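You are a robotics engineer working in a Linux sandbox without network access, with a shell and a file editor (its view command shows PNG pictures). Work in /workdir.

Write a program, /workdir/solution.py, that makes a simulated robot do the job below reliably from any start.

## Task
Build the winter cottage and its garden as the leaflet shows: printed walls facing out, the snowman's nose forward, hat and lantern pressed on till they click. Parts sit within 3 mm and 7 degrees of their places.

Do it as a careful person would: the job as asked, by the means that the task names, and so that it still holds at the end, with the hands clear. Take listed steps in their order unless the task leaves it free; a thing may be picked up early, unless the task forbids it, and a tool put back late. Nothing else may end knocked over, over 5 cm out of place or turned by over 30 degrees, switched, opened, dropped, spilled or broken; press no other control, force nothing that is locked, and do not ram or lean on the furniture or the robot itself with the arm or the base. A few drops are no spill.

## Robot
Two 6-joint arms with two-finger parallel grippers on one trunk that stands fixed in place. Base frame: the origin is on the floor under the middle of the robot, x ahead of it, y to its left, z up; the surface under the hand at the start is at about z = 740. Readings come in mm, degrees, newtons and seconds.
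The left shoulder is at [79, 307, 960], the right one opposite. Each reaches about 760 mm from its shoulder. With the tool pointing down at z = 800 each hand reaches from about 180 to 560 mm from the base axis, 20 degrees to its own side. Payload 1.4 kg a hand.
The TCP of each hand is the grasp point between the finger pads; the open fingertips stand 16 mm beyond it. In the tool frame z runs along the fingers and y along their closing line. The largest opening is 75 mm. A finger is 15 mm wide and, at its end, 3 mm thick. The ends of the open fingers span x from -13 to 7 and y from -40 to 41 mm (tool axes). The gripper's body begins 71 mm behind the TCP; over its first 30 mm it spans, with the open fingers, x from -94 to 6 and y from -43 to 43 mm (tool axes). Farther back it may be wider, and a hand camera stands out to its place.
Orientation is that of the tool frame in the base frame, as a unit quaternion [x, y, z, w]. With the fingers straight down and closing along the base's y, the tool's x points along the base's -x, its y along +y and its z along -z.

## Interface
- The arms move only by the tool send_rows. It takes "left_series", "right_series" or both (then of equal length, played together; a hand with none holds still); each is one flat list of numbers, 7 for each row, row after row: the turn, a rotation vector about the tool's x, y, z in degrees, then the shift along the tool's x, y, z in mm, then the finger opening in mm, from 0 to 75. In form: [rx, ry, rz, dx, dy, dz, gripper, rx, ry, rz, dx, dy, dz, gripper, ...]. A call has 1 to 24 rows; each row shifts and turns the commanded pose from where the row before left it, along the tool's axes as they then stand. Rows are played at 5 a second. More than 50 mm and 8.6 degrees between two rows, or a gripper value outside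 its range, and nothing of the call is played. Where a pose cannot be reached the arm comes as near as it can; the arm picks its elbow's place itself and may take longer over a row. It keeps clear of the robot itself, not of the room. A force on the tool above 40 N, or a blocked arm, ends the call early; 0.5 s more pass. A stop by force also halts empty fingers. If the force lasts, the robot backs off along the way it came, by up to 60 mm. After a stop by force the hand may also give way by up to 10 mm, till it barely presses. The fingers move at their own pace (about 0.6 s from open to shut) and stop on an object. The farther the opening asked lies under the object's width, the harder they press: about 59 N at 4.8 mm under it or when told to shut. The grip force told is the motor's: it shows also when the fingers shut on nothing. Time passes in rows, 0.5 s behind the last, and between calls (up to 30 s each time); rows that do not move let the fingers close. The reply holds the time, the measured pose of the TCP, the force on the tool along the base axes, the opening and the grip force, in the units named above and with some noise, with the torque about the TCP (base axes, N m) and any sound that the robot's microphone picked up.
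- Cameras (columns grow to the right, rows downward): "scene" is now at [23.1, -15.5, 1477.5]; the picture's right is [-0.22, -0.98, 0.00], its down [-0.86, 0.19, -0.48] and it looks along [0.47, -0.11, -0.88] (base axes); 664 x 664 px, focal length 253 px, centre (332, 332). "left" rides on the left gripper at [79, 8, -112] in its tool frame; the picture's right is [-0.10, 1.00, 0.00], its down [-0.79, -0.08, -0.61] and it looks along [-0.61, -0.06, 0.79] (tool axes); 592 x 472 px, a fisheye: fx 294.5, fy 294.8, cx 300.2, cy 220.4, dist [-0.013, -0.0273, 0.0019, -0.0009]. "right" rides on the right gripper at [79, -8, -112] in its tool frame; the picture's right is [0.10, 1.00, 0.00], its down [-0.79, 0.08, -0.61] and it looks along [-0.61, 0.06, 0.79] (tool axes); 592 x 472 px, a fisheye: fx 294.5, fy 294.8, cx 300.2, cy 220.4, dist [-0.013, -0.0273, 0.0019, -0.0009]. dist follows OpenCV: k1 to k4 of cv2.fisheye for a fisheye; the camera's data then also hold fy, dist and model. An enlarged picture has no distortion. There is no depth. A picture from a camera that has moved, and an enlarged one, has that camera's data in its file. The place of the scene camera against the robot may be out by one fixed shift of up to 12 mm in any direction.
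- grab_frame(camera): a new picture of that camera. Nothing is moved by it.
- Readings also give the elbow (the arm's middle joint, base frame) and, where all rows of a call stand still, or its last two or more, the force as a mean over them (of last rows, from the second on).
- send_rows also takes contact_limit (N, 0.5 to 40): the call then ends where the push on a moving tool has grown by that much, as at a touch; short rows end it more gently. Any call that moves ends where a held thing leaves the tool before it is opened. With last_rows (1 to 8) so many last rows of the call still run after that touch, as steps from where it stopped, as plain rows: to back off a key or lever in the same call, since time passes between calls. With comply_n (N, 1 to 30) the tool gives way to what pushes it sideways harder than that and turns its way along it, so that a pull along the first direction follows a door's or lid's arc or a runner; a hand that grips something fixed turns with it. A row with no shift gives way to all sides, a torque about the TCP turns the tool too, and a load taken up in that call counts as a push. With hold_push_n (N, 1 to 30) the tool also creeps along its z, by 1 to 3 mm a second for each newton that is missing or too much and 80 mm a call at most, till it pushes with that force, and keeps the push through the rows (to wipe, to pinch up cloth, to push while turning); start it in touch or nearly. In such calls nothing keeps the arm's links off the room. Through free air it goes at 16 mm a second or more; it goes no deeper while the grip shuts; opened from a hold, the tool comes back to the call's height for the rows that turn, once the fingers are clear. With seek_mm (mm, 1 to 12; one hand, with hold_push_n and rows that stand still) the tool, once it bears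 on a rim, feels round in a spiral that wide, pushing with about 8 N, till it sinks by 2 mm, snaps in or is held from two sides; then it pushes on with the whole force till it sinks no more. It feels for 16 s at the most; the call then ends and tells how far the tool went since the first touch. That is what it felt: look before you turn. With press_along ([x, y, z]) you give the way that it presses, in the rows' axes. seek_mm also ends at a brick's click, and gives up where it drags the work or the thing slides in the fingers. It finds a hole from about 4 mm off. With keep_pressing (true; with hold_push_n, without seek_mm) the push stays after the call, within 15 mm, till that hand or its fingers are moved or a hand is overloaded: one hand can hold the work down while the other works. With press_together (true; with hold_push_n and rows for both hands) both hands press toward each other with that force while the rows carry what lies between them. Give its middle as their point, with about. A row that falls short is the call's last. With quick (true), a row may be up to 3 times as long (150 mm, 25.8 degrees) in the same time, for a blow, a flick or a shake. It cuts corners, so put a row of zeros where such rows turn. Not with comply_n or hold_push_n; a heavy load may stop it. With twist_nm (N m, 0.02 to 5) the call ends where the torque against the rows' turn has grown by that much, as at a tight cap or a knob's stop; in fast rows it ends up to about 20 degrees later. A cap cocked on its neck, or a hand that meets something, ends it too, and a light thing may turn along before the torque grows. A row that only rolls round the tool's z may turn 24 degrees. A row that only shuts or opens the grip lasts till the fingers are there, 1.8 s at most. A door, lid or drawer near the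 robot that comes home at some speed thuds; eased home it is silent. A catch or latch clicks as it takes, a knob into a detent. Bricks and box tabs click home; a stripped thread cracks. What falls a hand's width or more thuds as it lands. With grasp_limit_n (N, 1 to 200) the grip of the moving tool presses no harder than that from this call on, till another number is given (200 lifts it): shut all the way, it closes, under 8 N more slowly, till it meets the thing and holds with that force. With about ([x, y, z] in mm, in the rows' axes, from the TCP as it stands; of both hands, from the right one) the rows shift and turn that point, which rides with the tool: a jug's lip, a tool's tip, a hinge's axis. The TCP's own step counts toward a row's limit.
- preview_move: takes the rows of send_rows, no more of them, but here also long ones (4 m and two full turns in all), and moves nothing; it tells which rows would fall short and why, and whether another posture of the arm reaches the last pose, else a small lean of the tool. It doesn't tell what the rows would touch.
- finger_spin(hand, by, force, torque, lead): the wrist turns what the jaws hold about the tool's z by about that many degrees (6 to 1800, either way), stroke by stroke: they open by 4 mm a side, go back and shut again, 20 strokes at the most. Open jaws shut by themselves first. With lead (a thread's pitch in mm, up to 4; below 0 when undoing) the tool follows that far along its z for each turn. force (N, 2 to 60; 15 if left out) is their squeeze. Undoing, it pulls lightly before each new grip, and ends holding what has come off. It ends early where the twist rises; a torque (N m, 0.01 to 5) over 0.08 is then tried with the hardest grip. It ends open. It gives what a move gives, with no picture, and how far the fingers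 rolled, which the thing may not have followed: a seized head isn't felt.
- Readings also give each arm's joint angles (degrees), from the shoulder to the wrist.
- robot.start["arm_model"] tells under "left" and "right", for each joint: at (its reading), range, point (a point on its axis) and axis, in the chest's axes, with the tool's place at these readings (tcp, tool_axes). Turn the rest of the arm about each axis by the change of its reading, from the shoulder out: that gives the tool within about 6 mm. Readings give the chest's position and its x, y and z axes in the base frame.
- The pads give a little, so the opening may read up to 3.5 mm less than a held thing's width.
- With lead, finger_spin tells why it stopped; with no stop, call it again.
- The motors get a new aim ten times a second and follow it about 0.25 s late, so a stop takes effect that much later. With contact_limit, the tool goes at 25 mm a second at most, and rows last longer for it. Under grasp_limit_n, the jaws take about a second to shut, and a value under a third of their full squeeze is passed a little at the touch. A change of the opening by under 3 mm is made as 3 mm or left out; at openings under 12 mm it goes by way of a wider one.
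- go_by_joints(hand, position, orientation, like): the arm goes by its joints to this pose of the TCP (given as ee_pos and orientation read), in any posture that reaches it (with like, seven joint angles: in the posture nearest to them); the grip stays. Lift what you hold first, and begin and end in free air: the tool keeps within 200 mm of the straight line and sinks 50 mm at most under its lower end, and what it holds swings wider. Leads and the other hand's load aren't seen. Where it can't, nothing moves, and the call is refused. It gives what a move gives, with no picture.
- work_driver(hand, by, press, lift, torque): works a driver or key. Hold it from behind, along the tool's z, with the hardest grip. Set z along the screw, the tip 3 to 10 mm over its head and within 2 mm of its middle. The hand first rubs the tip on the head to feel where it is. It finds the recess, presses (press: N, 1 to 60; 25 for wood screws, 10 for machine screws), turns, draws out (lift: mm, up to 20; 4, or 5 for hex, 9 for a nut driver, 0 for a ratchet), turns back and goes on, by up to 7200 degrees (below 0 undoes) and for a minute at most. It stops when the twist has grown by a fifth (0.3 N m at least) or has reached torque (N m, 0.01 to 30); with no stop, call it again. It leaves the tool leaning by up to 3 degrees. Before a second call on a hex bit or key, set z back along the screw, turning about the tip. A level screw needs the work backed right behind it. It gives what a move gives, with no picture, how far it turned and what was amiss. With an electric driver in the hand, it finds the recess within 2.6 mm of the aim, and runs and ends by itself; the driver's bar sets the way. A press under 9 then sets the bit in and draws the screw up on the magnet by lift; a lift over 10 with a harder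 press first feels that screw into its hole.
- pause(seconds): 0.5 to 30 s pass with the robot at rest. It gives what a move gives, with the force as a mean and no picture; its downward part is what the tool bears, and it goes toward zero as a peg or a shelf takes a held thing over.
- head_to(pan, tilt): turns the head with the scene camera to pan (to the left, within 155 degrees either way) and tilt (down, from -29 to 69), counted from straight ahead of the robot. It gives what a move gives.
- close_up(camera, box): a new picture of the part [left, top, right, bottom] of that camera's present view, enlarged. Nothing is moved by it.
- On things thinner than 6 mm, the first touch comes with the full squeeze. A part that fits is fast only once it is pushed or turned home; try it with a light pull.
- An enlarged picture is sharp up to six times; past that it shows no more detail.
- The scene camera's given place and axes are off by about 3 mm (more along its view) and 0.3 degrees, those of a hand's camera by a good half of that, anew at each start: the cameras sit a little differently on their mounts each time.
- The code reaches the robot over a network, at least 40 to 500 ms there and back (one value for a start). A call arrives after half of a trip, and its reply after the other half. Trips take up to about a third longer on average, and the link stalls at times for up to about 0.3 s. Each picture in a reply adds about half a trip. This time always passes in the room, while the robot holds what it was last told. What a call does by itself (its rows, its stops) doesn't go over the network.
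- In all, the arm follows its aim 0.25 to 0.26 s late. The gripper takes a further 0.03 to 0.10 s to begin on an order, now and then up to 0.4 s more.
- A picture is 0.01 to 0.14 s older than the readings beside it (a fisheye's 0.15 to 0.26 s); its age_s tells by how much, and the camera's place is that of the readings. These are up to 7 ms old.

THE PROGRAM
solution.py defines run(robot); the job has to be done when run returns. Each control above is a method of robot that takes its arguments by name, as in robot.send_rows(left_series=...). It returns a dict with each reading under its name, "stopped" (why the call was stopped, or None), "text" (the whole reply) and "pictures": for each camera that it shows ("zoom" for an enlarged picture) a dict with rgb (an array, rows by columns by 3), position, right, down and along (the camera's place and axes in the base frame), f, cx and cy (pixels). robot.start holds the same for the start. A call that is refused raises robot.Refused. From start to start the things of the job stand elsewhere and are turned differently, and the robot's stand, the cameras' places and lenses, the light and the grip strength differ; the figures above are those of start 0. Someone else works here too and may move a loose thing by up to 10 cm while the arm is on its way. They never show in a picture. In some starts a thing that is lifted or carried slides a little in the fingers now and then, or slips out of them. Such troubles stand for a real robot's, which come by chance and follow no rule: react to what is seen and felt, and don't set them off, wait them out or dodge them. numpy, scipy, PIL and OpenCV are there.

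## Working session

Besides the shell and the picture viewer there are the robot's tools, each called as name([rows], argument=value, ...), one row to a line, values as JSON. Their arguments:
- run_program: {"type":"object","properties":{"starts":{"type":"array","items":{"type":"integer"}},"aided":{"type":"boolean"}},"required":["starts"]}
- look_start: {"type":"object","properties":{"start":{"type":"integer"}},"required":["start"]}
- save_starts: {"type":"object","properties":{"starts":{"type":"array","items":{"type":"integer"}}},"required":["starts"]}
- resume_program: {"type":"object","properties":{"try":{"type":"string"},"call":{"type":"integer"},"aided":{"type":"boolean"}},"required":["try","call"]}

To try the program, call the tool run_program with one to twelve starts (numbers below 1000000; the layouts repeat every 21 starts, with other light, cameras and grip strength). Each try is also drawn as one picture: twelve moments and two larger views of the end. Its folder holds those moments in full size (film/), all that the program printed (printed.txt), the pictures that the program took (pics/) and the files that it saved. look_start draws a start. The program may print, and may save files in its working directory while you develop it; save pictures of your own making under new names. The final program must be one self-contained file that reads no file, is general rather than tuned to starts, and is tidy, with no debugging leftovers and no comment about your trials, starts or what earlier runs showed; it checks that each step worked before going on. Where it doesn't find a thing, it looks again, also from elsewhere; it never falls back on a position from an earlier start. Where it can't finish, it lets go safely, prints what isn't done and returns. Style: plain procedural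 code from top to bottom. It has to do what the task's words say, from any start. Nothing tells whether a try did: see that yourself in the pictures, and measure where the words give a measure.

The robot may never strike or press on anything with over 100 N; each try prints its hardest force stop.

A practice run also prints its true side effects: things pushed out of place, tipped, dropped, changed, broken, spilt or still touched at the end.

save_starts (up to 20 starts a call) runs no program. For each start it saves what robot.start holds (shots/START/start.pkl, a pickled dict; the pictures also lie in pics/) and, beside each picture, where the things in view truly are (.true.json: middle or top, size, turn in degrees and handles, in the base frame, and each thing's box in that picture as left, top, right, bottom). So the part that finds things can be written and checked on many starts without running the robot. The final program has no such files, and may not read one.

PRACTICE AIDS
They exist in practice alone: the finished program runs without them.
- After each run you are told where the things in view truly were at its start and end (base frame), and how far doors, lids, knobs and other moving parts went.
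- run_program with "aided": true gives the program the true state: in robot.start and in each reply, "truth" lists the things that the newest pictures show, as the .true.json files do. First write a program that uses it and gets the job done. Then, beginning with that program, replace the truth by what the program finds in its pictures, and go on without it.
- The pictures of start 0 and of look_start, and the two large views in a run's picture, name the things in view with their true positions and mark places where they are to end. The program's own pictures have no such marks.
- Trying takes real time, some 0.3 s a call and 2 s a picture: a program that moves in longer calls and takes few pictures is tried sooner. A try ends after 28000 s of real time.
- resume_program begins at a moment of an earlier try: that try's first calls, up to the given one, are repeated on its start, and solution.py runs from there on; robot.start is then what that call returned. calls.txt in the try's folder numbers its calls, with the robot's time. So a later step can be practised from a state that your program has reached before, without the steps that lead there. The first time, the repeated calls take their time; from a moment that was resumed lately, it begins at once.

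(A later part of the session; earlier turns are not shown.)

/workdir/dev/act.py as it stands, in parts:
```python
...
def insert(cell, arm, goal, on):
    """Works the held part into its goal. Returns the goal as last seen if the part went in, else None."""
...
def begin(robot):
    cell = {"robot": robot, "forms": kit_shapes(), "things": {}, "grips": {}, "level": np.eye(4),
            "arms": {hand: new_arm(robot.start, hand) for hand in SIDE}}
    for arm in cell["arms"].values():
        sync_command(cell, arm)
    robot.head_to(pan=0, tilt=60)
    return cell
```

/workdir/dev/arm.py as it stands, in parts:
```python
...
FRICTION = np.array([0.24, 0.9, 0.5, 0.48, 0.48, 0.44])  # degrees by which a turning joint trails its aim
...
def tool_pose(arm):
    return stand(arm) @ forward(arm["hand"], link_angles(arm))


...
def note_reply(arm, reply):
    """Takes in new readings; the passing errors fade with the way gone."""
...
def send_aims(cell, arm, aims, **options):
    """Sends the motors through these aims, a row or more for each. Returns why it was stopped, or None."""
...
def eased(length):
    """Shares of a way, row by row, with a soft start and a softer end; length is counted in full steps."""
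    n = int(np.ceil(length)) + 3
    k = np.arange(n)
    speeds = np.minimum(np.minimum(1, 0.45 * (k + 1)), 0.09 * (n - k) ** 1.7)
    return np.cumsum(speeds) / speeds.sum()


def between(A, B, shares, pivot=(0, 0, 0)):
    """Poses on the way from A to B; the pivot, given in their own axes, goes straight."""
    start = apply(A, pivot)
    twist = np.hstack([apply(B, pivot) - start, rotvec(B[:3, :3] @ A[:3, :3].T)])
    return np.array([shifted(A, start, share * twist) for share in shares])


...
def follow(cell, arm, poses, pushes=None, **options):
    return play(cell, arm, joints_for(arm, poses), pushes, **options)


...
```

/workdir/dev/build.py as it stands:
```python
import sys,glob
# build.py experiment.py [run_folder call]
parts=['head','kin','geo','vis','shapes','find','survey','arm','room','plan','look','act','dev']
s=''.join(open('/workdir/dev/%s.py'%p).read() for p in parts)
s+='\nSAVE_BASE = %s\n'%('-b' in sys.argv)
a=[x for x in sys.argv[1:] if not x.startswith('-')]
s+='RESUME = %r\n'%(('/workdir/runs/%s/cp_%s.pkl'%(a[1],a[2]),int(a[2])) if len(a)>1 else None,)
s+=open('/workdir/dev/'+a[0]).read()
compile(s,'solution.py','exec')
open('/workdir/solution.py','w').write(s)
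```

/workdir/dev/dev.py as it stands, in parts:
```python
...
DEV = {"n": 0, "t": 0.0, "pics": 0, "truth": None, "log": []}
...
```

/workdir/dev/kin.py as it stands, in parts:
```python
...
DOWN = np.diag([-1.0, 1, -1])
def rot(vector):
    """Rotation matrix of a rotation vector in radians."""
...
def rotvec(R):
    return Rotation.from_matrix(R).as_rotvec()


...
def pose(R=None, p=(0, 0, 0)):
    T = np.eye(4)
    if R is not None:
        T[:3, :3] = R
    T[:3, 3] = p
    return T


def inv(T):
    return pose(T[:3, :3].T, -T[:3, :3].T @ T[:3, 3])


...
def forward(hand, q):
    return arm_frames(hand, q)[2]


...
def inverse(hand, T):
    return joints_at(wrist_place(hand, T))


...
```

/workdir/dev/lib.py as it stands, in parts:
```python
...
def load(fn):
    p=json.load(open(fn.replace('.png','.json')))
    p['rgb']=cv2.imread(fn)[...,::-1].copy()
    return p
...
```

```bash
cd /workdir/dev; cat > /tmp/a9e.py <<'E'
exec(open('/workdir/dev/lib.py').read())
G=[]
for s in (9,13,15,16):
    L=pickle.load(open(f'/workdir/runs/014_start{s}/log.pkl','rb'))
    for h in ('left','right'):
        for p in (0,1):
            E=[e for e in L if e['hand']==h and e['posture']==p and e['tag'][0]=='W']
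            if E[0]['q'][2]>55: G.append((h,E))
def feats(T):
    R=Rotation.from_matrix(T[:3,:3])
    return np.hstack([T[:3,3],np.degrees(R.as_rotvec()),np.degrees(R.as_euler('xyz')),R.as_quat(canonical=True)*114.6])
names='x y z rx ry rz ex ey ez qx qy qz qw'.split()
data=[]
for h,E in G:
    C=np.array([feats(forward(h,e['aims'][-2])) for e in E])
    err=np.array([(e['q']-e['target'])[3:] for e in E]);err-=err.mean(0)
    # error expressed in each feature
    D=[]
    for e,d in zip(E,err):
        D.append(feats(forward(h,e['aims'][-2]+np.hstack([0,0,0,d])))-feats(forward(h,e['aims'][-2])))
    data.append((C,np.array(D)))
for k,n in enumerate(names):
    best=[]
    for P in np.exp(np.linspace(np.log(0.15),np.log(2.5 if k<3 else 1.2),150)):
        num=den=0
        for C,D in data:
            A=np.stack([np.sin(2*np.pi*C[:,k]/P),np.cos(2*np.pi*C[:,k]/P),np.ones(len(C))],1)
            y=D[:,k]-D[:,k].mean();r=y-A@np.linalg.lstsq(A,y,rcond=None)[0]
            num+=1-(r@r)/(y@y);den+=1
        best.append((num/den,P))
    print(n,np.round(max(best),2),'median',np.round(np.median([b[0] for b in best]),2))
# rounding of rows
for step_r,step_t in ((0.1,0.1),(0.067,0.39),(0.01,0.01),(0.5,1),(1,1),(0.2,0.5)):
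    X=[];Y=[]
    for h,E in G:
        for a,b in zip(E,E[1:]):
            P=[forward(h,q) for q in [a['aims'][-2],a['aims'][-1]]+list(b['aims'][:-1])]
            T=P[0]
            for u,v in zip(P,P[1:]):
                S=inv(u)@v;r=np.degrees(rotvec(S[:3,:3]));T=T@pose(rot(np.radians(np.round(r/step_r)*step_r)),np.round(S[:3,3]/step_t)*step_t)
            X.append((inverse(h,T)-b['aims'][-2])[3:]);Y.append(((b['q']-b['target'])-(a['q']-a['target']))[3:])
    X=np.array(X);Y=np.array(Y)
    print(step_r,step_t,[np.corrcoef(X[:,j],Y[:,j])[0,1].round(2) for j in range(3)],X.std(0),Y.std(0))
E
python3 /tmp/a9e.py
```

```text
x [0.23 0.46] median 0.15
y [0.27 0.43] median 0.14
z [0.27 0.99] median 0.14
rx [0.18 1.2 ] median 0.14
ry [0.2  0.25] median 0.15
rz [0.21 0.21] median 0.14
ex [0.23 0.19] median 0.13
ey [0.22 0.35] median 0.16
ez [0.21 0.29] median 0.14
qx [0.2  0.26] median 0.15
qy [0.16 0.31] median 0.15
qz [0.2  0.25] median 0.13
qw [0.2  0.33] median 0.13
0.1 0.1 [np.float64(0.0), np.float64(-0.03), np.float64(-0.04)] [0.12 0.07 0.07] [0.3  0.17 0.17]
0.067 0.39 [np.float64(0.08), np.float64(0.06), np.float64(-0.09)] [0.11 0.05 0.05] [0.3  0.17 0.17]
0.01 0.01 [np.float64(0.12), np.float64(0.05), np.float64(0.02)] [0.01 0.01 0.01] [0.3  0.17 0.17]
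0.5 1 [np.float64(-0.01), np.float64(0.03), np.float64(0.05)] [0.49 0.28 0.27] [0.3  0.17 0.17]
1 1 [np.float64(0.02), np.float64(-0.01), np.float64(-0.01)] [0.84 0.64 0.74] [0.3  0.17 0.17]
0.2 0.5 [np.float64(0.09), np.float64(-0.06), np.float64(0.01)] [0.24 0.12 0.13] [0.3  0.17 0.17]
```

```bash
cd /workdir/dev; cat > e12.py <<'E'
def experiment(robot):
    cell = begin(robot)
    LOG = []
    arm = cell["arms"]["right"]
    follow(cell, arm, between(tool_pose(arm), pose(DOWN, (470, -220, 900)), eased(8)))
    E = np.eye(6)
    for j in (4, 3):
        for tag in ("plain", "j2", "joints", "own"):
            send_aims(cell, arm, [arm["aim"] + E[j] * 1.0])
            for k in range(14):
                a = arm["aim"] + E[j] * 0.08
                if tag == "plain": send_aims(cell, arm, [a])
                if tag == "j2": send_aims(cell, arm, [a + 0.45 * E[1] * (1 if arm["aim"][1] < arm["q"][1] else -1), a])
                if tag == "own": send_aims(cell, arm, [a - 0.6 * E[j], a])
                if tag == "joints":
                    T = forward("right", a); arm["aim"] = a
                    note_reply(arm, robot.go_by_joints(hand="right", position=T[:3, 3].tolist(), orientation=Rotation.from_matrix(T[:3, :3]).as_quat().tolist()))
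                LOG.append((j, tag, arm["aim"], arm["q"], DEV["t"]))
            pickle.dump(LOG, open("log.pkl", "wb"))
E
python3 build.py e12.py
```

```text
(no output)
```

run_program(starts=[13])

```text
start 13: the program ran to its end; ended at 120 s after 124 calls; force stops 0; side effects: none; picture: runs/017_start13/film.png
truly, at the start (base frame, mm): snowy garden base middle [470.0, -60.0, 749.0], turned -90.0 degrees; door gable middle [518.0, 258.0, 800.0], turned -90.0 degrees; window gable middle [558.0, 258.0, 800.0], turned -90.0 degrees; side wall middle [438.0, 258.0, 780.0], turned -90.0 degrees; side wall middle [478.0, 258.0, 780.0], turned -90.0 degrees; picket fence middle [438.0, 154.0, 767.0], turned -90.0 degrees; picket fence middle [478.0, 154.0, 767.0], turned -90.0 degrees; picket fence middle [518.0, 154.0, 767.0], turned -90.0 degrees; picket fence middle [558.0, 154.0, 767.0], turned -90.0 degrees; cottage roof middle [301.0, 184.0, 778.0], turned -18.0 degrees; battery tea light middle [330.0, 13.0, 758.0], turned -85.0 degrees; green paper tree middle [594.0, -191.0, 788.0], turned 3.0 degrees; teal paper tree middle [693.0, -326.0, 779.0], turned 136.0 degrees; gold paper tree middle [320.0, -208.0, 770.0], turned 3.0 degrees; snowman body middle [712.0, -447.0, 772.0], turned -165.0 degrees; snowman head middle [358.0, -353.0, 749.0], turned 156.0 degrees
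truly, at the end (base frame, mm): snowy garden base middle [470.0, -60.0, 749.0], turned -90.0 degrees; door gable middle [518.0, 258.0, 800.0], turned -90.0 degrees; window gable middle [558.0, 258.0, 800.0], turned -90.0 degrees; side wall middle [438.0, 258.0, 780.0], turned -90.0 degrees; side wall middle [478.0, 258.0, 780.0], turned -90.0 degrees; picket fence middle [438.0, 154.0, 767.0], turned -90.0 degrees; picket fence middle [478.0, 154.0, 767.0], turned -90.0 degrees; picket fence middle [518.0, 154.0, 767.0], turned -90.0 degrees; picket fence middle [558.0, 154.0, 767.0], turned -90.0 degrees; cottage roof middle [301.0, 184.0, 778.0], turned -18.0 degrees; battery tea light middle [330.0, 13.0, 758.0], turned -85.0 degrees; green paper tree middle [594.0, -191.0, 788.0], turned 3.0 degrees; teal paper tree middle [693.0, -326.0, 779.0], turned 136.0 degrees; gold paper tree middle [320.0, -208.0, 770.0], turned 3.0 degrees; snowman body middle [712.0, -447.0, 772.0], turned -165.0 degrees; snowman head middle [358.0, -353.0, 749.0], turned 156.0 degrees
```

```bash
cd /workdir; python3 - <<'E'
import pickle,numpy as np
L=pickle.load(open('/workdir/runs/017_start13/log.pkl','rb'))
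print(L[0][3].round())
for j in (4,3):
    for tag in ("plain", "j2", "joints", "own"):
        G=[e for e in L if e[0]==j and e[1]==tag]
        print(j+1,tag.ljust(6),'%.1fs'%((G[-1][4]-G[0][4])/13),'trail',' '.join('%4.0f'%(100*(e[2]-e[3])[j]) for e in G))
        for k in (1,2): print('            J%d   '%(k+1),' '.join('%4.0f'%(100*(e[2]-e[3])[k]) for e in G))
E
```

```text
[10. 46. 59. 76. 91. 10.]
5 plain  0.8s trail   75   83   92   99   78   85   54   63   69   49   57   64   72   79
            J2      65   65   64   64   43   43   55   53   48   50   49   49   49   49
            J3     -25  -25  -24  -24    8    8  -14  -12  -10  -13  -12  -12  -12  -11
5 j2     1.0s trail   66   74   44   49   59   67   75   82   51   58   67   75   83   90
            J2      48   46   49   49   48   48   48   53   53   51   48   47   46   46
            J3     -23  -15  -12  -23  -19  -19  -19  -25  -26  -28  -33  -34  -33  -32
5 joints 0.8s trail   50   59   64   73   81   50   58   66   75   83   49   57   65   74
            J2      45   44   44   44   44   45   45   45   42   42   42   42   42   42
            J3     -34  -33  -33  -33  -33  -33  -33  -33  -27  -27  -26  -26  -26  -26
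5 own    1.0s trail   71   80   49   54   63   71   79   48   54   63   71   77   49   54
            J2      43   38   40   45   38   37   37   37   34   37   38   38   40   36
            J3     -27  -24  -23  -32  -21  -21  -23  -21  -14  -21  -23  -23  -22  -24
4 plain  0.8s trail   72   34   37   45   59   67   75   19   19   27   24   34   42   48
            J2      41   31   30   30   33   33   32   34   35   34   32   32   34   33
            J3     -31  -24  -20  -20  -24  -24  -24  -24  -22  -23  -25  -24  -23  -24
4 j2     1.1s trail   -8    2  -11  -31  -33  -22  -35  -24  -21  -13  -14  -16  -12   -2
            J2      22   27   29   24   24   28   22   24   23   23   25   24   29   27
            J3       3   -2   10   17   17   20   27   21   26   26   28   27   36   -4
4 joints 0.8s trail   45   46   54   -5   10   18   33   42   11   20   28   35   45   21
            J2      29   27   27   17   23   23   25   27   22   22   22   23   22   20
            J3      -3    0    0   -9  -13  -13  -25  -32  -25  -24  -24  -23  -23  -16
4 own    1.1s trail   93   54   50   25   41   41   46   56   21   40   52   66   63   71
            J2      29   18   22   15   25   27   25   25   19   25   33   31   27   27
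            J3     -45  -33  -40  -33  -42  -28  -33  -40  -42  -43  -52  -60  -53  -52
```

```bash
cd /workdir/dev; cat > e12.py <<'E'
def experiment(robot):
    cell = begin(robot)
    LOG = []
    arm = cell["arms"]["right"]
    follow(cell, arm, between(tool_pose(arm), pose(DOWN, (470, -220, 900)), eased(8)))
    E = np.eye(6)
    def direct(a):
        T = forward("right", a); arm["aim"] = a
        note_reply(arm, robot.go_by_joints(hand="right", position=T[:3, 3].tolist(), orientation=Rotation.from_matrix(T[:3, :3]).as_quat().tolist(), like=np.insert(a, 2, 0).tolist()))
    def log(j, tag):
        LOG.append((j, tag, arm["aim"], arm["q"], DEV["t"])); pickle.dump(LOG, open("log.pkl", "wb"))
    for j, step, band in ((3, 0.08, 0.6), (3, -0.08, -0.6), (2, 0.08, 0.6), (2, -0.08, -0.6), (1, 0.08, 1.0), (5, 0.08, 0.6), (0, 0.05, 0.3)):
        direct(arm["q"] + E[j] * band)
        for k in range(13):
            direct(arm["aim"] + E[j] * step); log(j, "%+.2f" % step)
    rng = np.random.default_rng(0)
    for k in range(14):
        direct(arm["q"] + rng.choice([-1, 1], 6) * (FRICTION + rng.uniform(1, 3, 6))); log(6, "big")
E
python3 build.py e12.py
```

```text
(no output)
```

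run_program(starts=[13])

```text
start 13: the program ran to its end; ended at 101 s after 116 calls; force stops 0; side effects: none; picture: runs/018_start13/film.png
truly, at the start (base frame, mm): snowy garden base middle [470.0, -60.0, 749.0], turned -90.0 degrees; door gable middle [518.0, 258.0, 800.0], turned -90.0 degrees; window gable middle [558.0, 258.0, 800.0], turned -90.0 degrees; side wall middle [438.0, 258.0, 780.0], turned -90.0 degrees; side wall middle [478.0, 258.0, 780.0], turned -90.0 degrees; picket fence middle [438.0, 154.0, 767.0], turned -90.0 degrees; picket fence middle [478.0, 154.0, 767.0], turned -90.0 degrees; picket fence middle [518.0, 154.0, 767.0], turned -90.0 degrees; picket fence middle [558.0, 154.0, 767.0], turned -90.0 degrees; cottage roof middle [301.0, 184.0, 778.0], turned -18.0 degrees; battery tea light middle [330.0, 13.0, 758.0], turned -85.0 degrees; green paper tree middle [594.0, -191.0, 788.0], turned 3.0 degrees; teal paper tree middle [693.0, -326.0, 779.0], turned 136.0 degrees; gold paper tree middle [320.0, -208.0, 770.0], turned 3.0 degrees; snowman body middle [712.0, -447.0, 772.0], turned -165.0 degrees; snowman head middle [358.0, -353.0, 749.0], turned 156.0 degrees
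truly, at the end (base frame, mm): snowy garden base middle [470.0, -60.0, 749.0], turned -90.0 degrees; door gable middle [518.0, 258.0, 800.0], turned -90.0 degrees; window gable middle [558.0, 258.0, 800.0], turned -90.0 degrees; side wall middle [438.0, 258.0, 780.0], turned -90.0 degrees; side wall middle [478.0, 258.0, 780.0], turned -90.0 degrees; picket fence middle [438.0, 154.0, 767.0], turned -90.0 degrees; picket fence middle [478.0, 154.0, 767.0], turned -90.0 degrees; picket fence middle [518.0, 154.0, 767.0], turned -90.0 degrees; picket fence middle [558.0, 154.0, 767.0], turned -90.0 degrees; cottage roof middle [301.0, 184.0, 778.0], turned -18.0 degrees; battery tea light middle [330.0, 13.0, 758.0], turned -85.0 degrees; green paper tree middle [594.0, -191.0, 788.0], turned 3.0 degrees; teal paper tree middle [693.0, -326.0, 779.0], turned 136.0 degrees; gold paper tree middle [320.0, -208.0, 770.0], turned 3.0 degrees; snowman body middle [712.0, -447.0, 772.0], turned -165.0 degrees; snowman head middle [358.0, -353.0, 749.0], turned 156.0 degrees
```

```bash
cd /workdir; cat runs/018_start13/log.txt | head -3; python3 - <<'E'
import pickle,numpy as np
L=pickle.load(open('/workdir/runs/018_start13/log.pkl','rb'))
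for j,tag in dict.fromkeys((e[0],e[1]) for e in L):
    G=[e for e in L if e[0]==j and e[1]==tag]
    if j<6: print(j+1,tag.ljust(6),'%.1fs'%((G[-1][4]-G[0][4])/12),'trail',' '.join('%4.0f'%(100*(e[2]-e[3])[j]) for e in G),'others',np.round(G[-1][3]-G[0][3],2))
    else:
        print('%.1fs'%((G[-1][4]-G[0][4])/13))
        for k in range(6): print('   J%d   '%(k+1),' '.join('%4.0f'%(100*(e[2]-e[3])[k]) for e in G))
E
```

```text
4 +0.08  0.8s trail   54   62   51   38   39   55   75   -1   10   17   32   35   51 others [-0.02  0.01  0.2   0.99 -0.03  0.01]
4 -0.08  0.8s trail  -54  -54  -61  -68  -75   13  -22  -14  -23  -30  -38  -48  -56 others [-0.03 -0.    0.15 -0.94  0.01 -0.01]
3 +0.08  0.8s trail    1  -13  -11   -3  -38  -29  -23  -17  -13    1    8   12   19 others [ 0.06  0.    0.78  0.07 -0.03  0.01]
3 -0.08  0.8s trail  -29  -37  -45  -32  -39  -40  -48   -5  -15  -19  -23  -29  -37 others [ 0.01  0.   -0.89 -0.18 -0.    0.  ]
2 +0.08  0.8s trail  105  112  124  100   81   77   86   96  102   82   87   96  102 others [-0.01  0.99  0.19 -0.01 -0.    0.  ]
6 +0.08  0.8s trail   48   56   64   72   40   38   46   54   62   70   39   47   44 others [0.01 0.01 0.01 0.01 0.01 1.  ]
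1 +0.05  0.8s trail   19   21   26   28   30   38   27   31   36   29   34   38   29 others [ 0.5   0.02 -0.01 -0.02  0.01 -0.  ]
0.9s
   J1      10   31  -41   35  -27  -33   27   33  -37  -20   38  -22   44  -38
   J2      92   50 -148   90 -122   92 -181   97 -129  -97   89   65 -108 -121
   J3      22  -23  -36   -6   -2  -57  108   56 -101  -55   44  -52   19  -50
   J4     -30   15  -34   22   47  -40  -99  -55   79   35   47  -63   67   39
   J5     -71   79  -63   42  -46   45   46   75  -51  -50   72  -37  -58   58
   J6     -53  -32  -64   26   42   55  -52   29  -45   50  -12  -20   39  -32cat: runs/018_start13/log.txt: No such file or directory
```

```bash
cd /workdir/dev; ls -la; wc -l *.py; cat build.py; cat log.sh; cat head.py; cat dev.py
```

```text
total 212
drwxr-xr-x 2 agent agent  4096 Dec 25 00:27 .
drwxr-xr-x 7 agent agent  4096 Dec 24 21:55 ..
-rw-r--r-- 1 agent agent 12995 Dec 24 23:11 act.py
-rw-r--r-- 1 agent agent 11444 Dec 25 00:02 arm.py
-rw-r--r-- 1 agent agent  2308 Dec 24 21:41 base_exp.py
-rw-r--r-- 1 agent agent   522 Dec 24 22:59 build.py
-rw-r--r-- 1 agent agent  4814 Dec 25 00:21 dev.py
-rw-r--r-- 1 agent agent  1393 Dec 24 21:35 e1.py
-rw-r--r-- 1 agent agent  6940 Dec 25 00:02 e10.py
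-rw-r--r-- 1 agent agent  1194 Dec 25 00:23 e11.py
-rw-r--r-- 1 agent agent  1010 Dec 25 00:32 e12.py
-rw-r--r-- 1 agent agent   712 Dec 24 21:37 e2.py
-rw-r--r-- 1 agent agent  1118 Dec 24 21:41 e3.py
-rw-r--r-- 1 agent agent  2031 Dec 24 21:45 e4.py
-rw-r--r-- 1 agent agent  1923 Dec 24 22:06 e5.py
-rw-r--r-- 1 agent agent  2066 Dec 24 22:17 e6.py
-rw-r--r-- 1 agent agent  1652 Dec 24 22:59 e7.py
-rw-r--r-- 1 agent agent   972 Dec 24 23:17 e8.py
-rw-r--r-- 1 agent agent  2705 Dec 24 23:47 e9.py
-rw-r--r-- 1 agent agent  6391 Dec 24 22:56 find.py
-rw-r--r-- 1 agent agent  8117 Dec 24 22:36 geo.py
-rw-r--r-- 1 agent agent   208 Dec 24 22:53 head.py
-rw-r--r-- 1 agent agent  4370 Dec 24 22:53 kin.py
-rw-r--r-- 1 agent agent  2614 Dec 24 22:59 lib.py
-rwxr-xr-x 1 agent agent   319 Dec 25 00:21 log.sh
-rw-r--r-- 1 agent agent  9093 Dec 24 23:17 look.py
-rw-r--r-- 1 agent agent   866 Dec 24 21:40 ortho.py
-rw-r--r-- 1 agent agent  7205 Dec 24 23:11 plan.py
-rw-r--r-- 1 agent agent  4976 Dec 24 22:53 room.py
-rw-r--r-- 1 agent agent  8722 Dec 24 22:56 shapes.py
-rw-r--r-- 1 agent agent   751 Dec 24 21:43 sheet.py
-rw-r--r-- 1 agent agent  1576 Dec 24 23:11 starts.pkl
-rw-r--r-- 1 agent agent  7798 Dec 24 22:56 survey.py
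-rw-r--r-- 1 agent agent 10120 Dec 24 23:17 vis.py
   296 act.py
   245 arm.py
    50 base_exp.py
    10 build.py
   100 dev.py
    38 e1.py
   138 e10.py
    23 e11.py
    18 e12.py
    15 e2.py
    26 e3.py
    48 e4.py
    51 e5.py
    42 e6.py
    36 e7.py
    24 e8.py
    48 e9.py
   118 find.py
   175 geo.py
     8 head.py
   112 kin.py
    52 lib.py
   194 look.py
    20 ortho.py
   126 plan.py
    95 room.py
   174 shapes.py
    14 sheet.py
   148 survey.py
   194 vis.py
  2638 total
import sys,glob
# build.py experiment.py [run_folder call]
parts=['head','kin','geo','vis','shapes','find','survey','arm','room','plan','look','act','dev']
s=''.join(open('/workdir/dev/%s.py'%p).read() for p in parts)
s+='\nSAVE_BASE = %s\n'%('-b' in sys.argv)
a=[x for x in sys.argv[1:] if not x.startswith('-')]
s+='RESUME = %r\n'%(('/workdir/runs/%s/cp_%s.pkl'%(a[1],a[2]),int(a[2])) if len(a)>1 else None,)
s+=open('/workdir/dev/'+a[0]).read()
compile(s,'solution.py','exec')
open('/workdir/solution.py','w').write(s)
#!/bin/bash
# log.sh run from to [pattern]
grep -v "\[{\|\] \[\]" /workdir/runs/$1/log.txt | awk -v a=$2 -v b=$3 '{n=substr($1,2)+0; if(n>=a&&n<=b)print}' | cut -c1-170 | sed 's/  */ /g; s/steer to/st/; s/surprise/su/; s/share/sh/; s/\[ /[/g; s/ \]/]/g; s/^\[\([0-9]*\) [0-9]*s\]/\1/; s/ sd \[.*//' | grep -E "${4:-.}"
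import cv2
import numpy as np
from scipy.ndimage import gaussian_filter1d, maximum_filter1d
from scipy.spatial import ConvexHull
from scipy.spatial.transform import Rotation

PIXEL_CENTRE = 0.5
TABLE = 740.0


# ---------------------------------------------------------------- DEV ONLY
import pickle, time, copy, sys, os
np.set_printoptions(precision=2, suppress=True, linewidth=200)
DEV = {"n": 0, "t": 0.0, "pics": 0, "truth": None, "log": []}


class Spy:
    def __init__(s, robot):
        s.robot = robot; s.Refused = robot.Refused; s.start = robot.start

    def __getattr__(s, name):
        f = getattr(s.robot, name)

        def call(**k):
            r = f(**k)
            DEV["n"] += 1
            DEV["pics"] += len(r.get("pictures", {}))
            DEV["t"] = r.get("t", DEV["t"])
            if r.get("truth"): DEV["truth"] = r["truth"]
            DEV["last"] = r if "t" in r else DEV.get("last")
            if r.get("stopped"): say("STOPPED", r["stopped"])
            for line in r["text"].split("\n"):
                if any(w in line for w in ("sound", "click", "thud", "heard")): say("TEXT", line)
            return r
        return call


def say(*a):
    with open("log.txt", "a") as f: print("[%d %.0fs]" % (DEV["n"], DEV["t"]), *a, file=f)


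def trace(tag, found, views, form, T, screens):
    say("fit %-18s share %.2f n %d col %.2f surprise %.1f d" % (tag, found["share"], found["count"], found.get("colour", 0), found["surprise"]),
        found["twist"][:3].round(1), np.degrees(found["twist"][3:]).round(1), "sd", np.sqrt(np.diag(found["cov"])[:3]).round(2))
    view = views[-1]
    im = view["rgb"].astype(np.uint8)[..., ::-1].copy()
    for u, v in project(view, visible_marks(form, T, view["T"][:3, 3], screens)[:, :3]):
        if 0 <= u < im.shape[1] - 1 and 0 <= v < im.shape[0] - 1: cv2.circle(im, (int(u * 8), int(v * 8)), 7, (0, 255, 0), -1, cv2.LINE_AA, 3)
    cv2.putText(im, "%d %s %.2f" % (DEV["n"], tag, found["share"]), (5, 22), 0, 0.7, (255, 0, 255), 2)
    cv2.imwrite("fit_%04d_%s.jpg" % (DEV["n"], tag.replace(" ", "_")), im, [cv2.IMWRITE_JPEG_QUALITY, 88])
    DEV["log"].append({"n": DEV["n"], "tag": tag, "T": T, "cam": view["T"], "share": found["share"], "pic": DEV["pics"], "screens": [(t[1], t[2]) for t in screens[-2:]]})


def trace_board(tag, found, arm, views, marks, pivot):
    say("fit %-18s share %.2f n %d surprise %.1f d" % (tag, found["share"], found["count"], found["surprise"]),
        found["twist"][:3].round(1), np.degrees(found["twist"][3:]).round(1))
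    DEV["log"].append({"n": DEV["n"], "tag": "board " + tag, "hand": arm["hand"], "q": arm["q"], "way": arm["way"], "seat": arm["seat"], "holds": arm["holds"],
                       "cam": views[0]["T"], "T": found["T"], "cov": found["cov"], "pivot": pivot, "share": found["share"], "twist": found["twist"], "pic": DEV["pics"]})
    if found["share"] > 0.7 and not SAVE_BASE: return
    view = views[0]
    im = view["rgb"].astype(np.uint8)[..., ::-1].copy()
    for u, v in project(view, marks(view, found["T"])[:, :3]):
        if 0 <= u < im.shape[1] - 1 and 0 <= v < im.shape[0] - 1: cv2.circle(im, (int(u * 8), int(v * 8)), 5, (0, 255, 0), -1, cv2.LINE_AA, 3)
    cv2.imwrite("fit_%04d_%s.jpg" % (DEV["n"], tag), im, [cv2.IMWRITE_JPEG_QUALITY, 88])


def trace_miss(arm, T):
    d = tool_pose(arm) @ inv(T)
    say("miss", (tool_pose(arm)[:3, 3] - T[:3, 3]).round(1), np.degrees(rotvec(d[:3, :3])).round(1))


def checkpoint(cell, tag):
    state = {k: v for k, v in cell.items() if k not in ("robot", "forms", "grips")}
    state["things"] = {n: {k: v for k, v in t.items() if k not in ("form", "relief")} for n, t in cell["things"].items()}
    state["arms"] = {h: dict(a, lens=dict(a["lens"], rgb=np.broadcast_to(0, a["lens"]["rgb"].shape).shape)) for h, a in cell["arms"].items()}
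    cell["robot"].pause(seconds=0.5)
    state["t"] = DEV["t"]
    pickle.dump(state, open("cp_%d.pkl" % DEV["n"], "wb"))
    pickle.dump(DEV["log"], open("fits.pkl", "wb"))
    say("CHECKPOINT", tag, "cpu %.0f" % time.process_time())


def restore(robot, path, n):
    cell = pickle.load(open(path, "rb"))
    cell.update(robot=robot, forms=kit_shapes(), grips={})
    for t in cell["things"].values(): t["form"] = cell["forms"][t["kind"]]
    for a in cell["arms"].values(): a["lens"]["rgb"] = np.zeros(a["lens"]["rgb"], np.uint8)
    DEV["n"] = n
    return cell


def truth(word):
    return [{k: t[k] for k in ("name", "centre", "yaw", "tilt", "foot_top_z")} for t in DEV["truth"] or [] if word in t["name"]]


def which_start(robot):
    d = pickle.load(open("/workdir/dev/starts.pkl", "rb"))
    v = robot.start["right_ee_pos"] + robot.start["left_ee_pos"] + robot.start["head pan, tilt"]
    return min(d, key=lambda i: np.abs(np.array(d[i]) - v).sum())


def run(robot):
    import traceback
    try:
        experiment(Spy(robot))
    except Exception:
        say("CRASH", traceback.format_exc().split("solution.py")[-1][:400])
        open("crash.txt", "w").write(traceback.format_exc())
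```

```bash
cd /workdir/dev; cat arm.py
```

```text
# ---------------------------------------------------------------- where a hand truly is

STIFFNESS = np.array([80, 80, 80, 10, 10, 10.0])  # N m per radian
FRICTION = np.array([0.24, 0.9, 0.5, 0.48, 0.48, 0.44])  # degrees by which a turning joint trails its aim
JERK = np.array([0.2, 0.25, 0.4, 0.4, 0.4, 0.4])  # the least step of a joint that has stuck
MIDDLE = np.array([450.0, 0, 760])
ERRORS = np.hstack([  # how far each unknown of an arm may be off: its stand, its camera's seat, then those of slack()
    [10] * 3, [0.007] * 3, [1.5] * 3, [0.004] * 3, [0.12] * 6, [2.0] * 6, [0.4] * 4, [0.15] * 2, [0.15] * 3])
PASSING = slice(12, 18)


def new_arm(start, hand):
    q = best_joints(start, hand)
    return {"hand": hand, "q": q, "aim": q, "way": np.zeros(6), "opening": 75.0,
            "lag": np.stack([0 * FRICTION, FRICTION], 1), "lag doubt": np.diag([0.1, 0.01]) * np.ones((6, 1, 1)),
            "width": start[hand + "_width"], "holds": None, "errors": 0 * ERRORS, "doubt": np.diag(ERRORS ** 2),
            "seat": inv(forward(hand, q)) @ make_view(start["pictures"][hand])["T"],
            "lens": make_view(start["pictures"][hand])}


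def slack(hand, q, way):
    """How the links stand off their motors per unit of: passing errors, offsets, sag, and play under load and motion."""
    points, axes, T = arm_frames(hand, q)
    lever = -np.cross(axes, apply(T, (-30, 0, -90)) - points)[:, 2]
    E = np.eye(6)
    return np.hstack([E, E, (E * lever / (300, 300, 300, 100, 100, 100))[:, 1:5], (E * np.tanh(lever / 15))[:, 3:5],
                      (E * way)[:, [0, 4, 5]]])


def stand(arm):
    return shifted(np.eye(4), MIDDLE, arm["errors"][:6])


def link_angles(arm):
    return arm["q"] + slack(arm["hand"], arm["q"], arm["way"]) @ arm["errors"][12:]


def tool_pose(arm):
    return stand(arm) @ forward(arm["hand"], link_angles(arm))


def camera_pose(arm):
    return tool_pose(arm) @ shifted(arm["seat"], arm["seat"][:3, 3], arm["errors"][6:12])


def carried(twists, start, end):
    """Twists (columns) about one point, told about another."""
    return np.vstack([twists[:3] + np.cross(twists[3:].T, end - start).T, twists[3:]])


def camera_effects(arm, pivot):
    """The twist of the hand's camera about the pivot, per unit of each unknown."""
    points, axes, T = arm_frames(arm["hand"], link_angles(arm))
    joints = np.radians(np.vstack([np.cross(axes, pivot - points).T, axes.T]))
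    return np.hstack([carried(np.eye(6), MIDDLE, pivot),
                      carried(np.kron(np.eye(2), T[:3, :3]), apply(T, arm["seat"][:3, 3]), pivot),
                      joints @ slack(arm["hand"], arm["q"], arm["way"])])


def camera_doubt(arm, pivot):
    effects = camera_effects(arm, pivot)
    return effects @ arm["doubt"] @ effects.T


def learn_errors(arm, pivot, own, found):
    """Updates an arm's unknowns from a fit of something whose place is known, but for the covariance own."""
    effects = camera_effects(arm, pivot)
    gain = arm["doubt"] @ effects.T @ np.linalg.inv(effects @ arm["doubt"] @ effects.T + own)
    rest = np.eye(len(ERRORS)) - gain @ effects
    doubt = rest @ arm["doubt"] @ rest.T + gain @ (found["cov"] + own) @ gain.T
    arm["errors"], arm["doubt"] = arm["errors"] - gain @ found["twist"], (doubt + doubt.T) / 2


def note_reply(arm, reply):
    """Takes in new readings; the passing errors fade with the way gone."""
    q = best_joints(reply, arm["hand"])
    step = q - arm["q"]
    kept = np.ones(len(ERRORS))
    kept[PASSING] = np.exp(-np.linalg.norm(step) / 60)
    arm["errors"] = kept * arm["errors"]
    arm["doubt"] = arm["doubt"] * np.outer(kept, kept) + np.diag((1 - kept ** 2) * ERRORS ** 2)
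    arm["q"], arm["width"] = q, reply[arm["hand"] + "_width"]
    return step


# ---------------------------------------------------------------- moving

def sync_command(cell, arm):
    """Sets the arm's command to where the arm stands."""
    T = forward(arm["hand"], arm["q"])
    arm["aim"] = arm["q"]
    note_reply(arm, cell["robot"].go_by_joints(hand=arm["hand"], position=T[:3, 3].tolist(),
                                               orientation=Rotation.from_matrix(T[:3, :3]).as_quat().tolist()))


def send_aims(cell, arm, aims, **options):
    """Sends the motors through these aims, a row or more for each. Returns why it was stopped, or None."""
    hand, rows = arm["hand"], []
    for aim in aims:
        for n in range(1, 60):
            poses = [forward(hand, q) for q in np.linspace(arm["aim"], aim, n + 1)]
            steps = [inv(a) @ b for a, b in zip(poses, poses[1:])]
            steps = np.array([np.hstack([np.degrees(rotvec(step[:3, :3])), step[:3, 3]]) for step in steps])
            if np.linalg.norm(steps[:, :3], axis=1).max() < 8.5 and np.linalg.norm(steps[:, 3:], axis=1).max() < 49:
                break
        rows += [step + [float(arm["opening"])] for step in steps.tolist()]
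        arm["aim"] = aim
    for part in np.array_split(np.array(rows), (len(rows) + 23) // 24):
        reply = cell["robot"].send_rows(**{hand + "_series": part.ravel().tolist()}, **options)
        arm["step"], arm["text"] = note_reply(arm, reply), reply["text"]
        if reply["stopped"]:
            sync_command(cell, arm)
            return reply["stopped"]
    return None


def levers(arm, q, spot=(0, 0, 0)):
    """How a spot, given in the tool's axes, moves per degree of each joint."""
    points, axes, T = arm_frames(arm["hand"], q)
    return np.radians(np.cross(axes, apply(T, spot) - points)).T


def learn_lag(arm, before, aims):
    """After a free move: updates by how much each joint trails either way (its bias and its friction)."""
    bias, friction = arm["lag"].T
    expected, way = before, np.zeros(6)
    for aim in aims:
        step = np.clip(expected, aim - bias - friction, aim - bias + friction) - expected
        expected, way = expected + step, np.where(np.abs(step) > 0.02, np.sign(step), way)
    gone = np.abs(np.diff(np.vstack([before, aims]), axis=0)).sum(0)
    drift = np.minimum(np.linalg.norm(arm["q"] - before) / 30 + 0.01, 1) * np.array([0.1, 0.5, 0.7, 0.5, 0.2, 0.2]) ** 2
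    doubt = arm["lag doubt"] + drift[:, None, None] * np.diag([1, 0.01])
    H = np.stack([np.ones(6), way], 1) * ((way != 0) & (gone > 2 * JERK + friction))[:, None]
    gain = np.einsum("jab,jb->ja", doubt, H)
    gain /= ((gain * H).sum(1) + (0.4 * JERK) ** 2)[:, None]
    arm["lag"] = arm["lag"] + gain * np.clip(expected - arm["q"], -1.5, 1.5)[:, None]
    arm["lag"] = np.clip(arm["lag"], np.stack([0 * FRICTION - 2.5, 0.5 * FRICTION], 1), np.stack([0 * FRICTION + 2.5, 1.6 * FRICTION], 1))
    arm["lag doubt"] = doubt - gain[:, :, None] * np.einsum("ja,jab->jb", H, doubt)[:, None]


def play(cell, arm, links, pushes=None, spot=(0, 0, 0), **options):
    """Moves through these link angles. The aims lead by the joints' friction, and by what the pushes (N) need."""
    hand, way, at, before = arm["hand"], arm["way"], link_angles(arm), arm["q"]
    bias, friction = arm["lag"].T
    idle = np.abs(np.array(links) - at).max(0) < 0.4 * JERK
    first = links[min(2, len(links) - 1)] - at
    aims = [before + bias + 0.85 * friction * np.sign(first) * (np.abs(first) > 0.05) * ~idle] if pushes is None else []
    lead = np.zeros(6)
    for k, q in enumerate(links):
        moves = (np.abs(q - at) > 0.02) & ~idle
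        way, at = np.where(moves, np.sign(q - at), way), np.where(moves, q, at)
        lead = np.where(moves, way * friction, lead)
        aims.append(at - slack(hand, at, way) @ arm["errors"][12:] + bias + lead)
        if pushes is not None:
            aims[-1] = aims[-1] + np.degrees(np.degrees(pushes[k] @ levers(arm, at, spot)) / 1000 / STIFFNESS)
    aims = np.clip(aims, JOINT_RANGE[:, 0] + 0.5, JOINT_RANGE[:, 1] - 0.5)
    stopped = send_aims(cell, arm, aims, **options)
    arm["way"] = way
    if pushes is None and not stopped:
        learn_lag(arm, before, aims)
    return stopped


def eased(length):
    """Shares of a way, row by row, with a soft start and a softer end; length is counted in full steps."""
    n = int(np.ceil(length)) + 3
    k = np.arange(n)
    speeds = np.minimum(np.minimum(1, 0.45 * (k + 1)), 0.09 * (n - k) ** 1.7)
    return np.cumsum(speeds) / speeds.sum()


def between(A, B, shares, pivot=(0, 0, 0)):
    """Poses on the way from A to B; the pivot, given in their own axes, goes straight."""
    start = apply(A, pivot)
    twist = np.hstack([apply(B, pivot) - start, rotvec(B[:3, :3] @ A[:3, :3].T)])
    return np.array([shifted(A, start, share * twist) for share in shares])


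def joints_for(arm, poses):
    return inverse(arm["hand"], inv(stand(arm)) @ np.array(poses))


def follow(cell, arm, poses, pushes=None, **options):
    return play(cell, arm, joints_for(arm, poses), pushes, **options)


def glide(cell, arm, T, step=20.0):
    """Moves the tool straight to the pose T, by about so many mm a row."""
    A = tool_pose(arm)
    length = max(np.linalg.norm(T[:3, 3] - A[:3, 3]) / step, np.degrees(np.linalg.norm(rotvec(T[:3, :3] @ A[:3, :3].T))) / 6)
    return follow(cell, arm, between(A, T, eased(length)))


def lifted(T, dz):
    return pose(None, (0, 0, dz)) @ T


def set_fingers(cell, arm, opening, **options):
    arm["opening"] = opening
    send_aims(cell, arm, [arm["aim"]], **options)
    return arm["width"]


def travel(cell, arm, T, opening=None):
    """Takes the hand, with what it holds, over everything to the pose T."""
    hand = arm["hand"]
    cloud = hand_cloud(hand, max(arm["width"], opening or 0))
    if arm["holds"]:
        thing = cell["things"][arm["holds"]]
        cloud = np.vstack([cloud, apply(thing["grip"], thing["form"]["skin"][::2, :3])])
    heights = widened(height_map(cell), 12)
    ends = [wrist_place(hand, inv(stand(arm)) @ end) for end in (tool_pose(arm), T)]
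    for swing in (0, 50, 100, 150):
        places = np.linspace(*ends, 31)
        places[:, 1] += swing * np.sin(np.linspace(0, np.pi, 31)) ** 0.7
        for _ in range(2):
            poses = np.array([stand(arm) @ forward(hand, q) for q in joints_at(places)])
            points = cloud @ poses[:, :3, :3].transpose(0, 2, 1) + poses[:, None, :3, 3]
            lift = (height_at(heights, points) - points[..., 2]).max(1) + 15
            lift = np.maximum(gaussian_filter1d(maximum_filter1d(lift, 5), 1.0), lift).clip(0)
            places[:, 2] += np.minimum(np.maximum.accumulate(lift), np.maximum.accumulate(lift[::-1])[::-1])
        if not at_trunk(points[2:-2], 0).any():
            break
    rows = []
    for leg in (np.array([ends[0], places[0]]), places, np.array([places[-1], ends[1]])):
        steps = np.abs(np.diff(leg, axis=0))
        steps = np.maximum(np.linalg.norm(steps[:, :3] * (9, 1, 1), axis=1) / (42 if len(leg) > 2 else 25),
                           np.linalg.norm(steps[:, [0, 3, 4, 5]], axis=1) / 7.5)
        gone = np.hstack([0, np.cumsum(steps)])
        if gone[-1] > 0.02:
            rows += list(np.stack([np.interp(gone[-1] * eased(gone[-1]), gone, column) for column in leg.T], 1))
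    if opening is not None:
        arm["opening"] = opening
    return play(cell, arm, joints_at(np.array(rows))) if rows else None


def parking(hand):
    return pose(turn("z", 55 * SIDE[hand]) @ DOWN, (200, 500 * SIDE[hand], 1000))


def park(cell, arm):
    if np.linalg.norm(tool_pose(arm)[:3, 3] - parking(arm["hand"])[:3, 3]) > 30:
        travel(cell, arm, parking(arm["hand"]))
```

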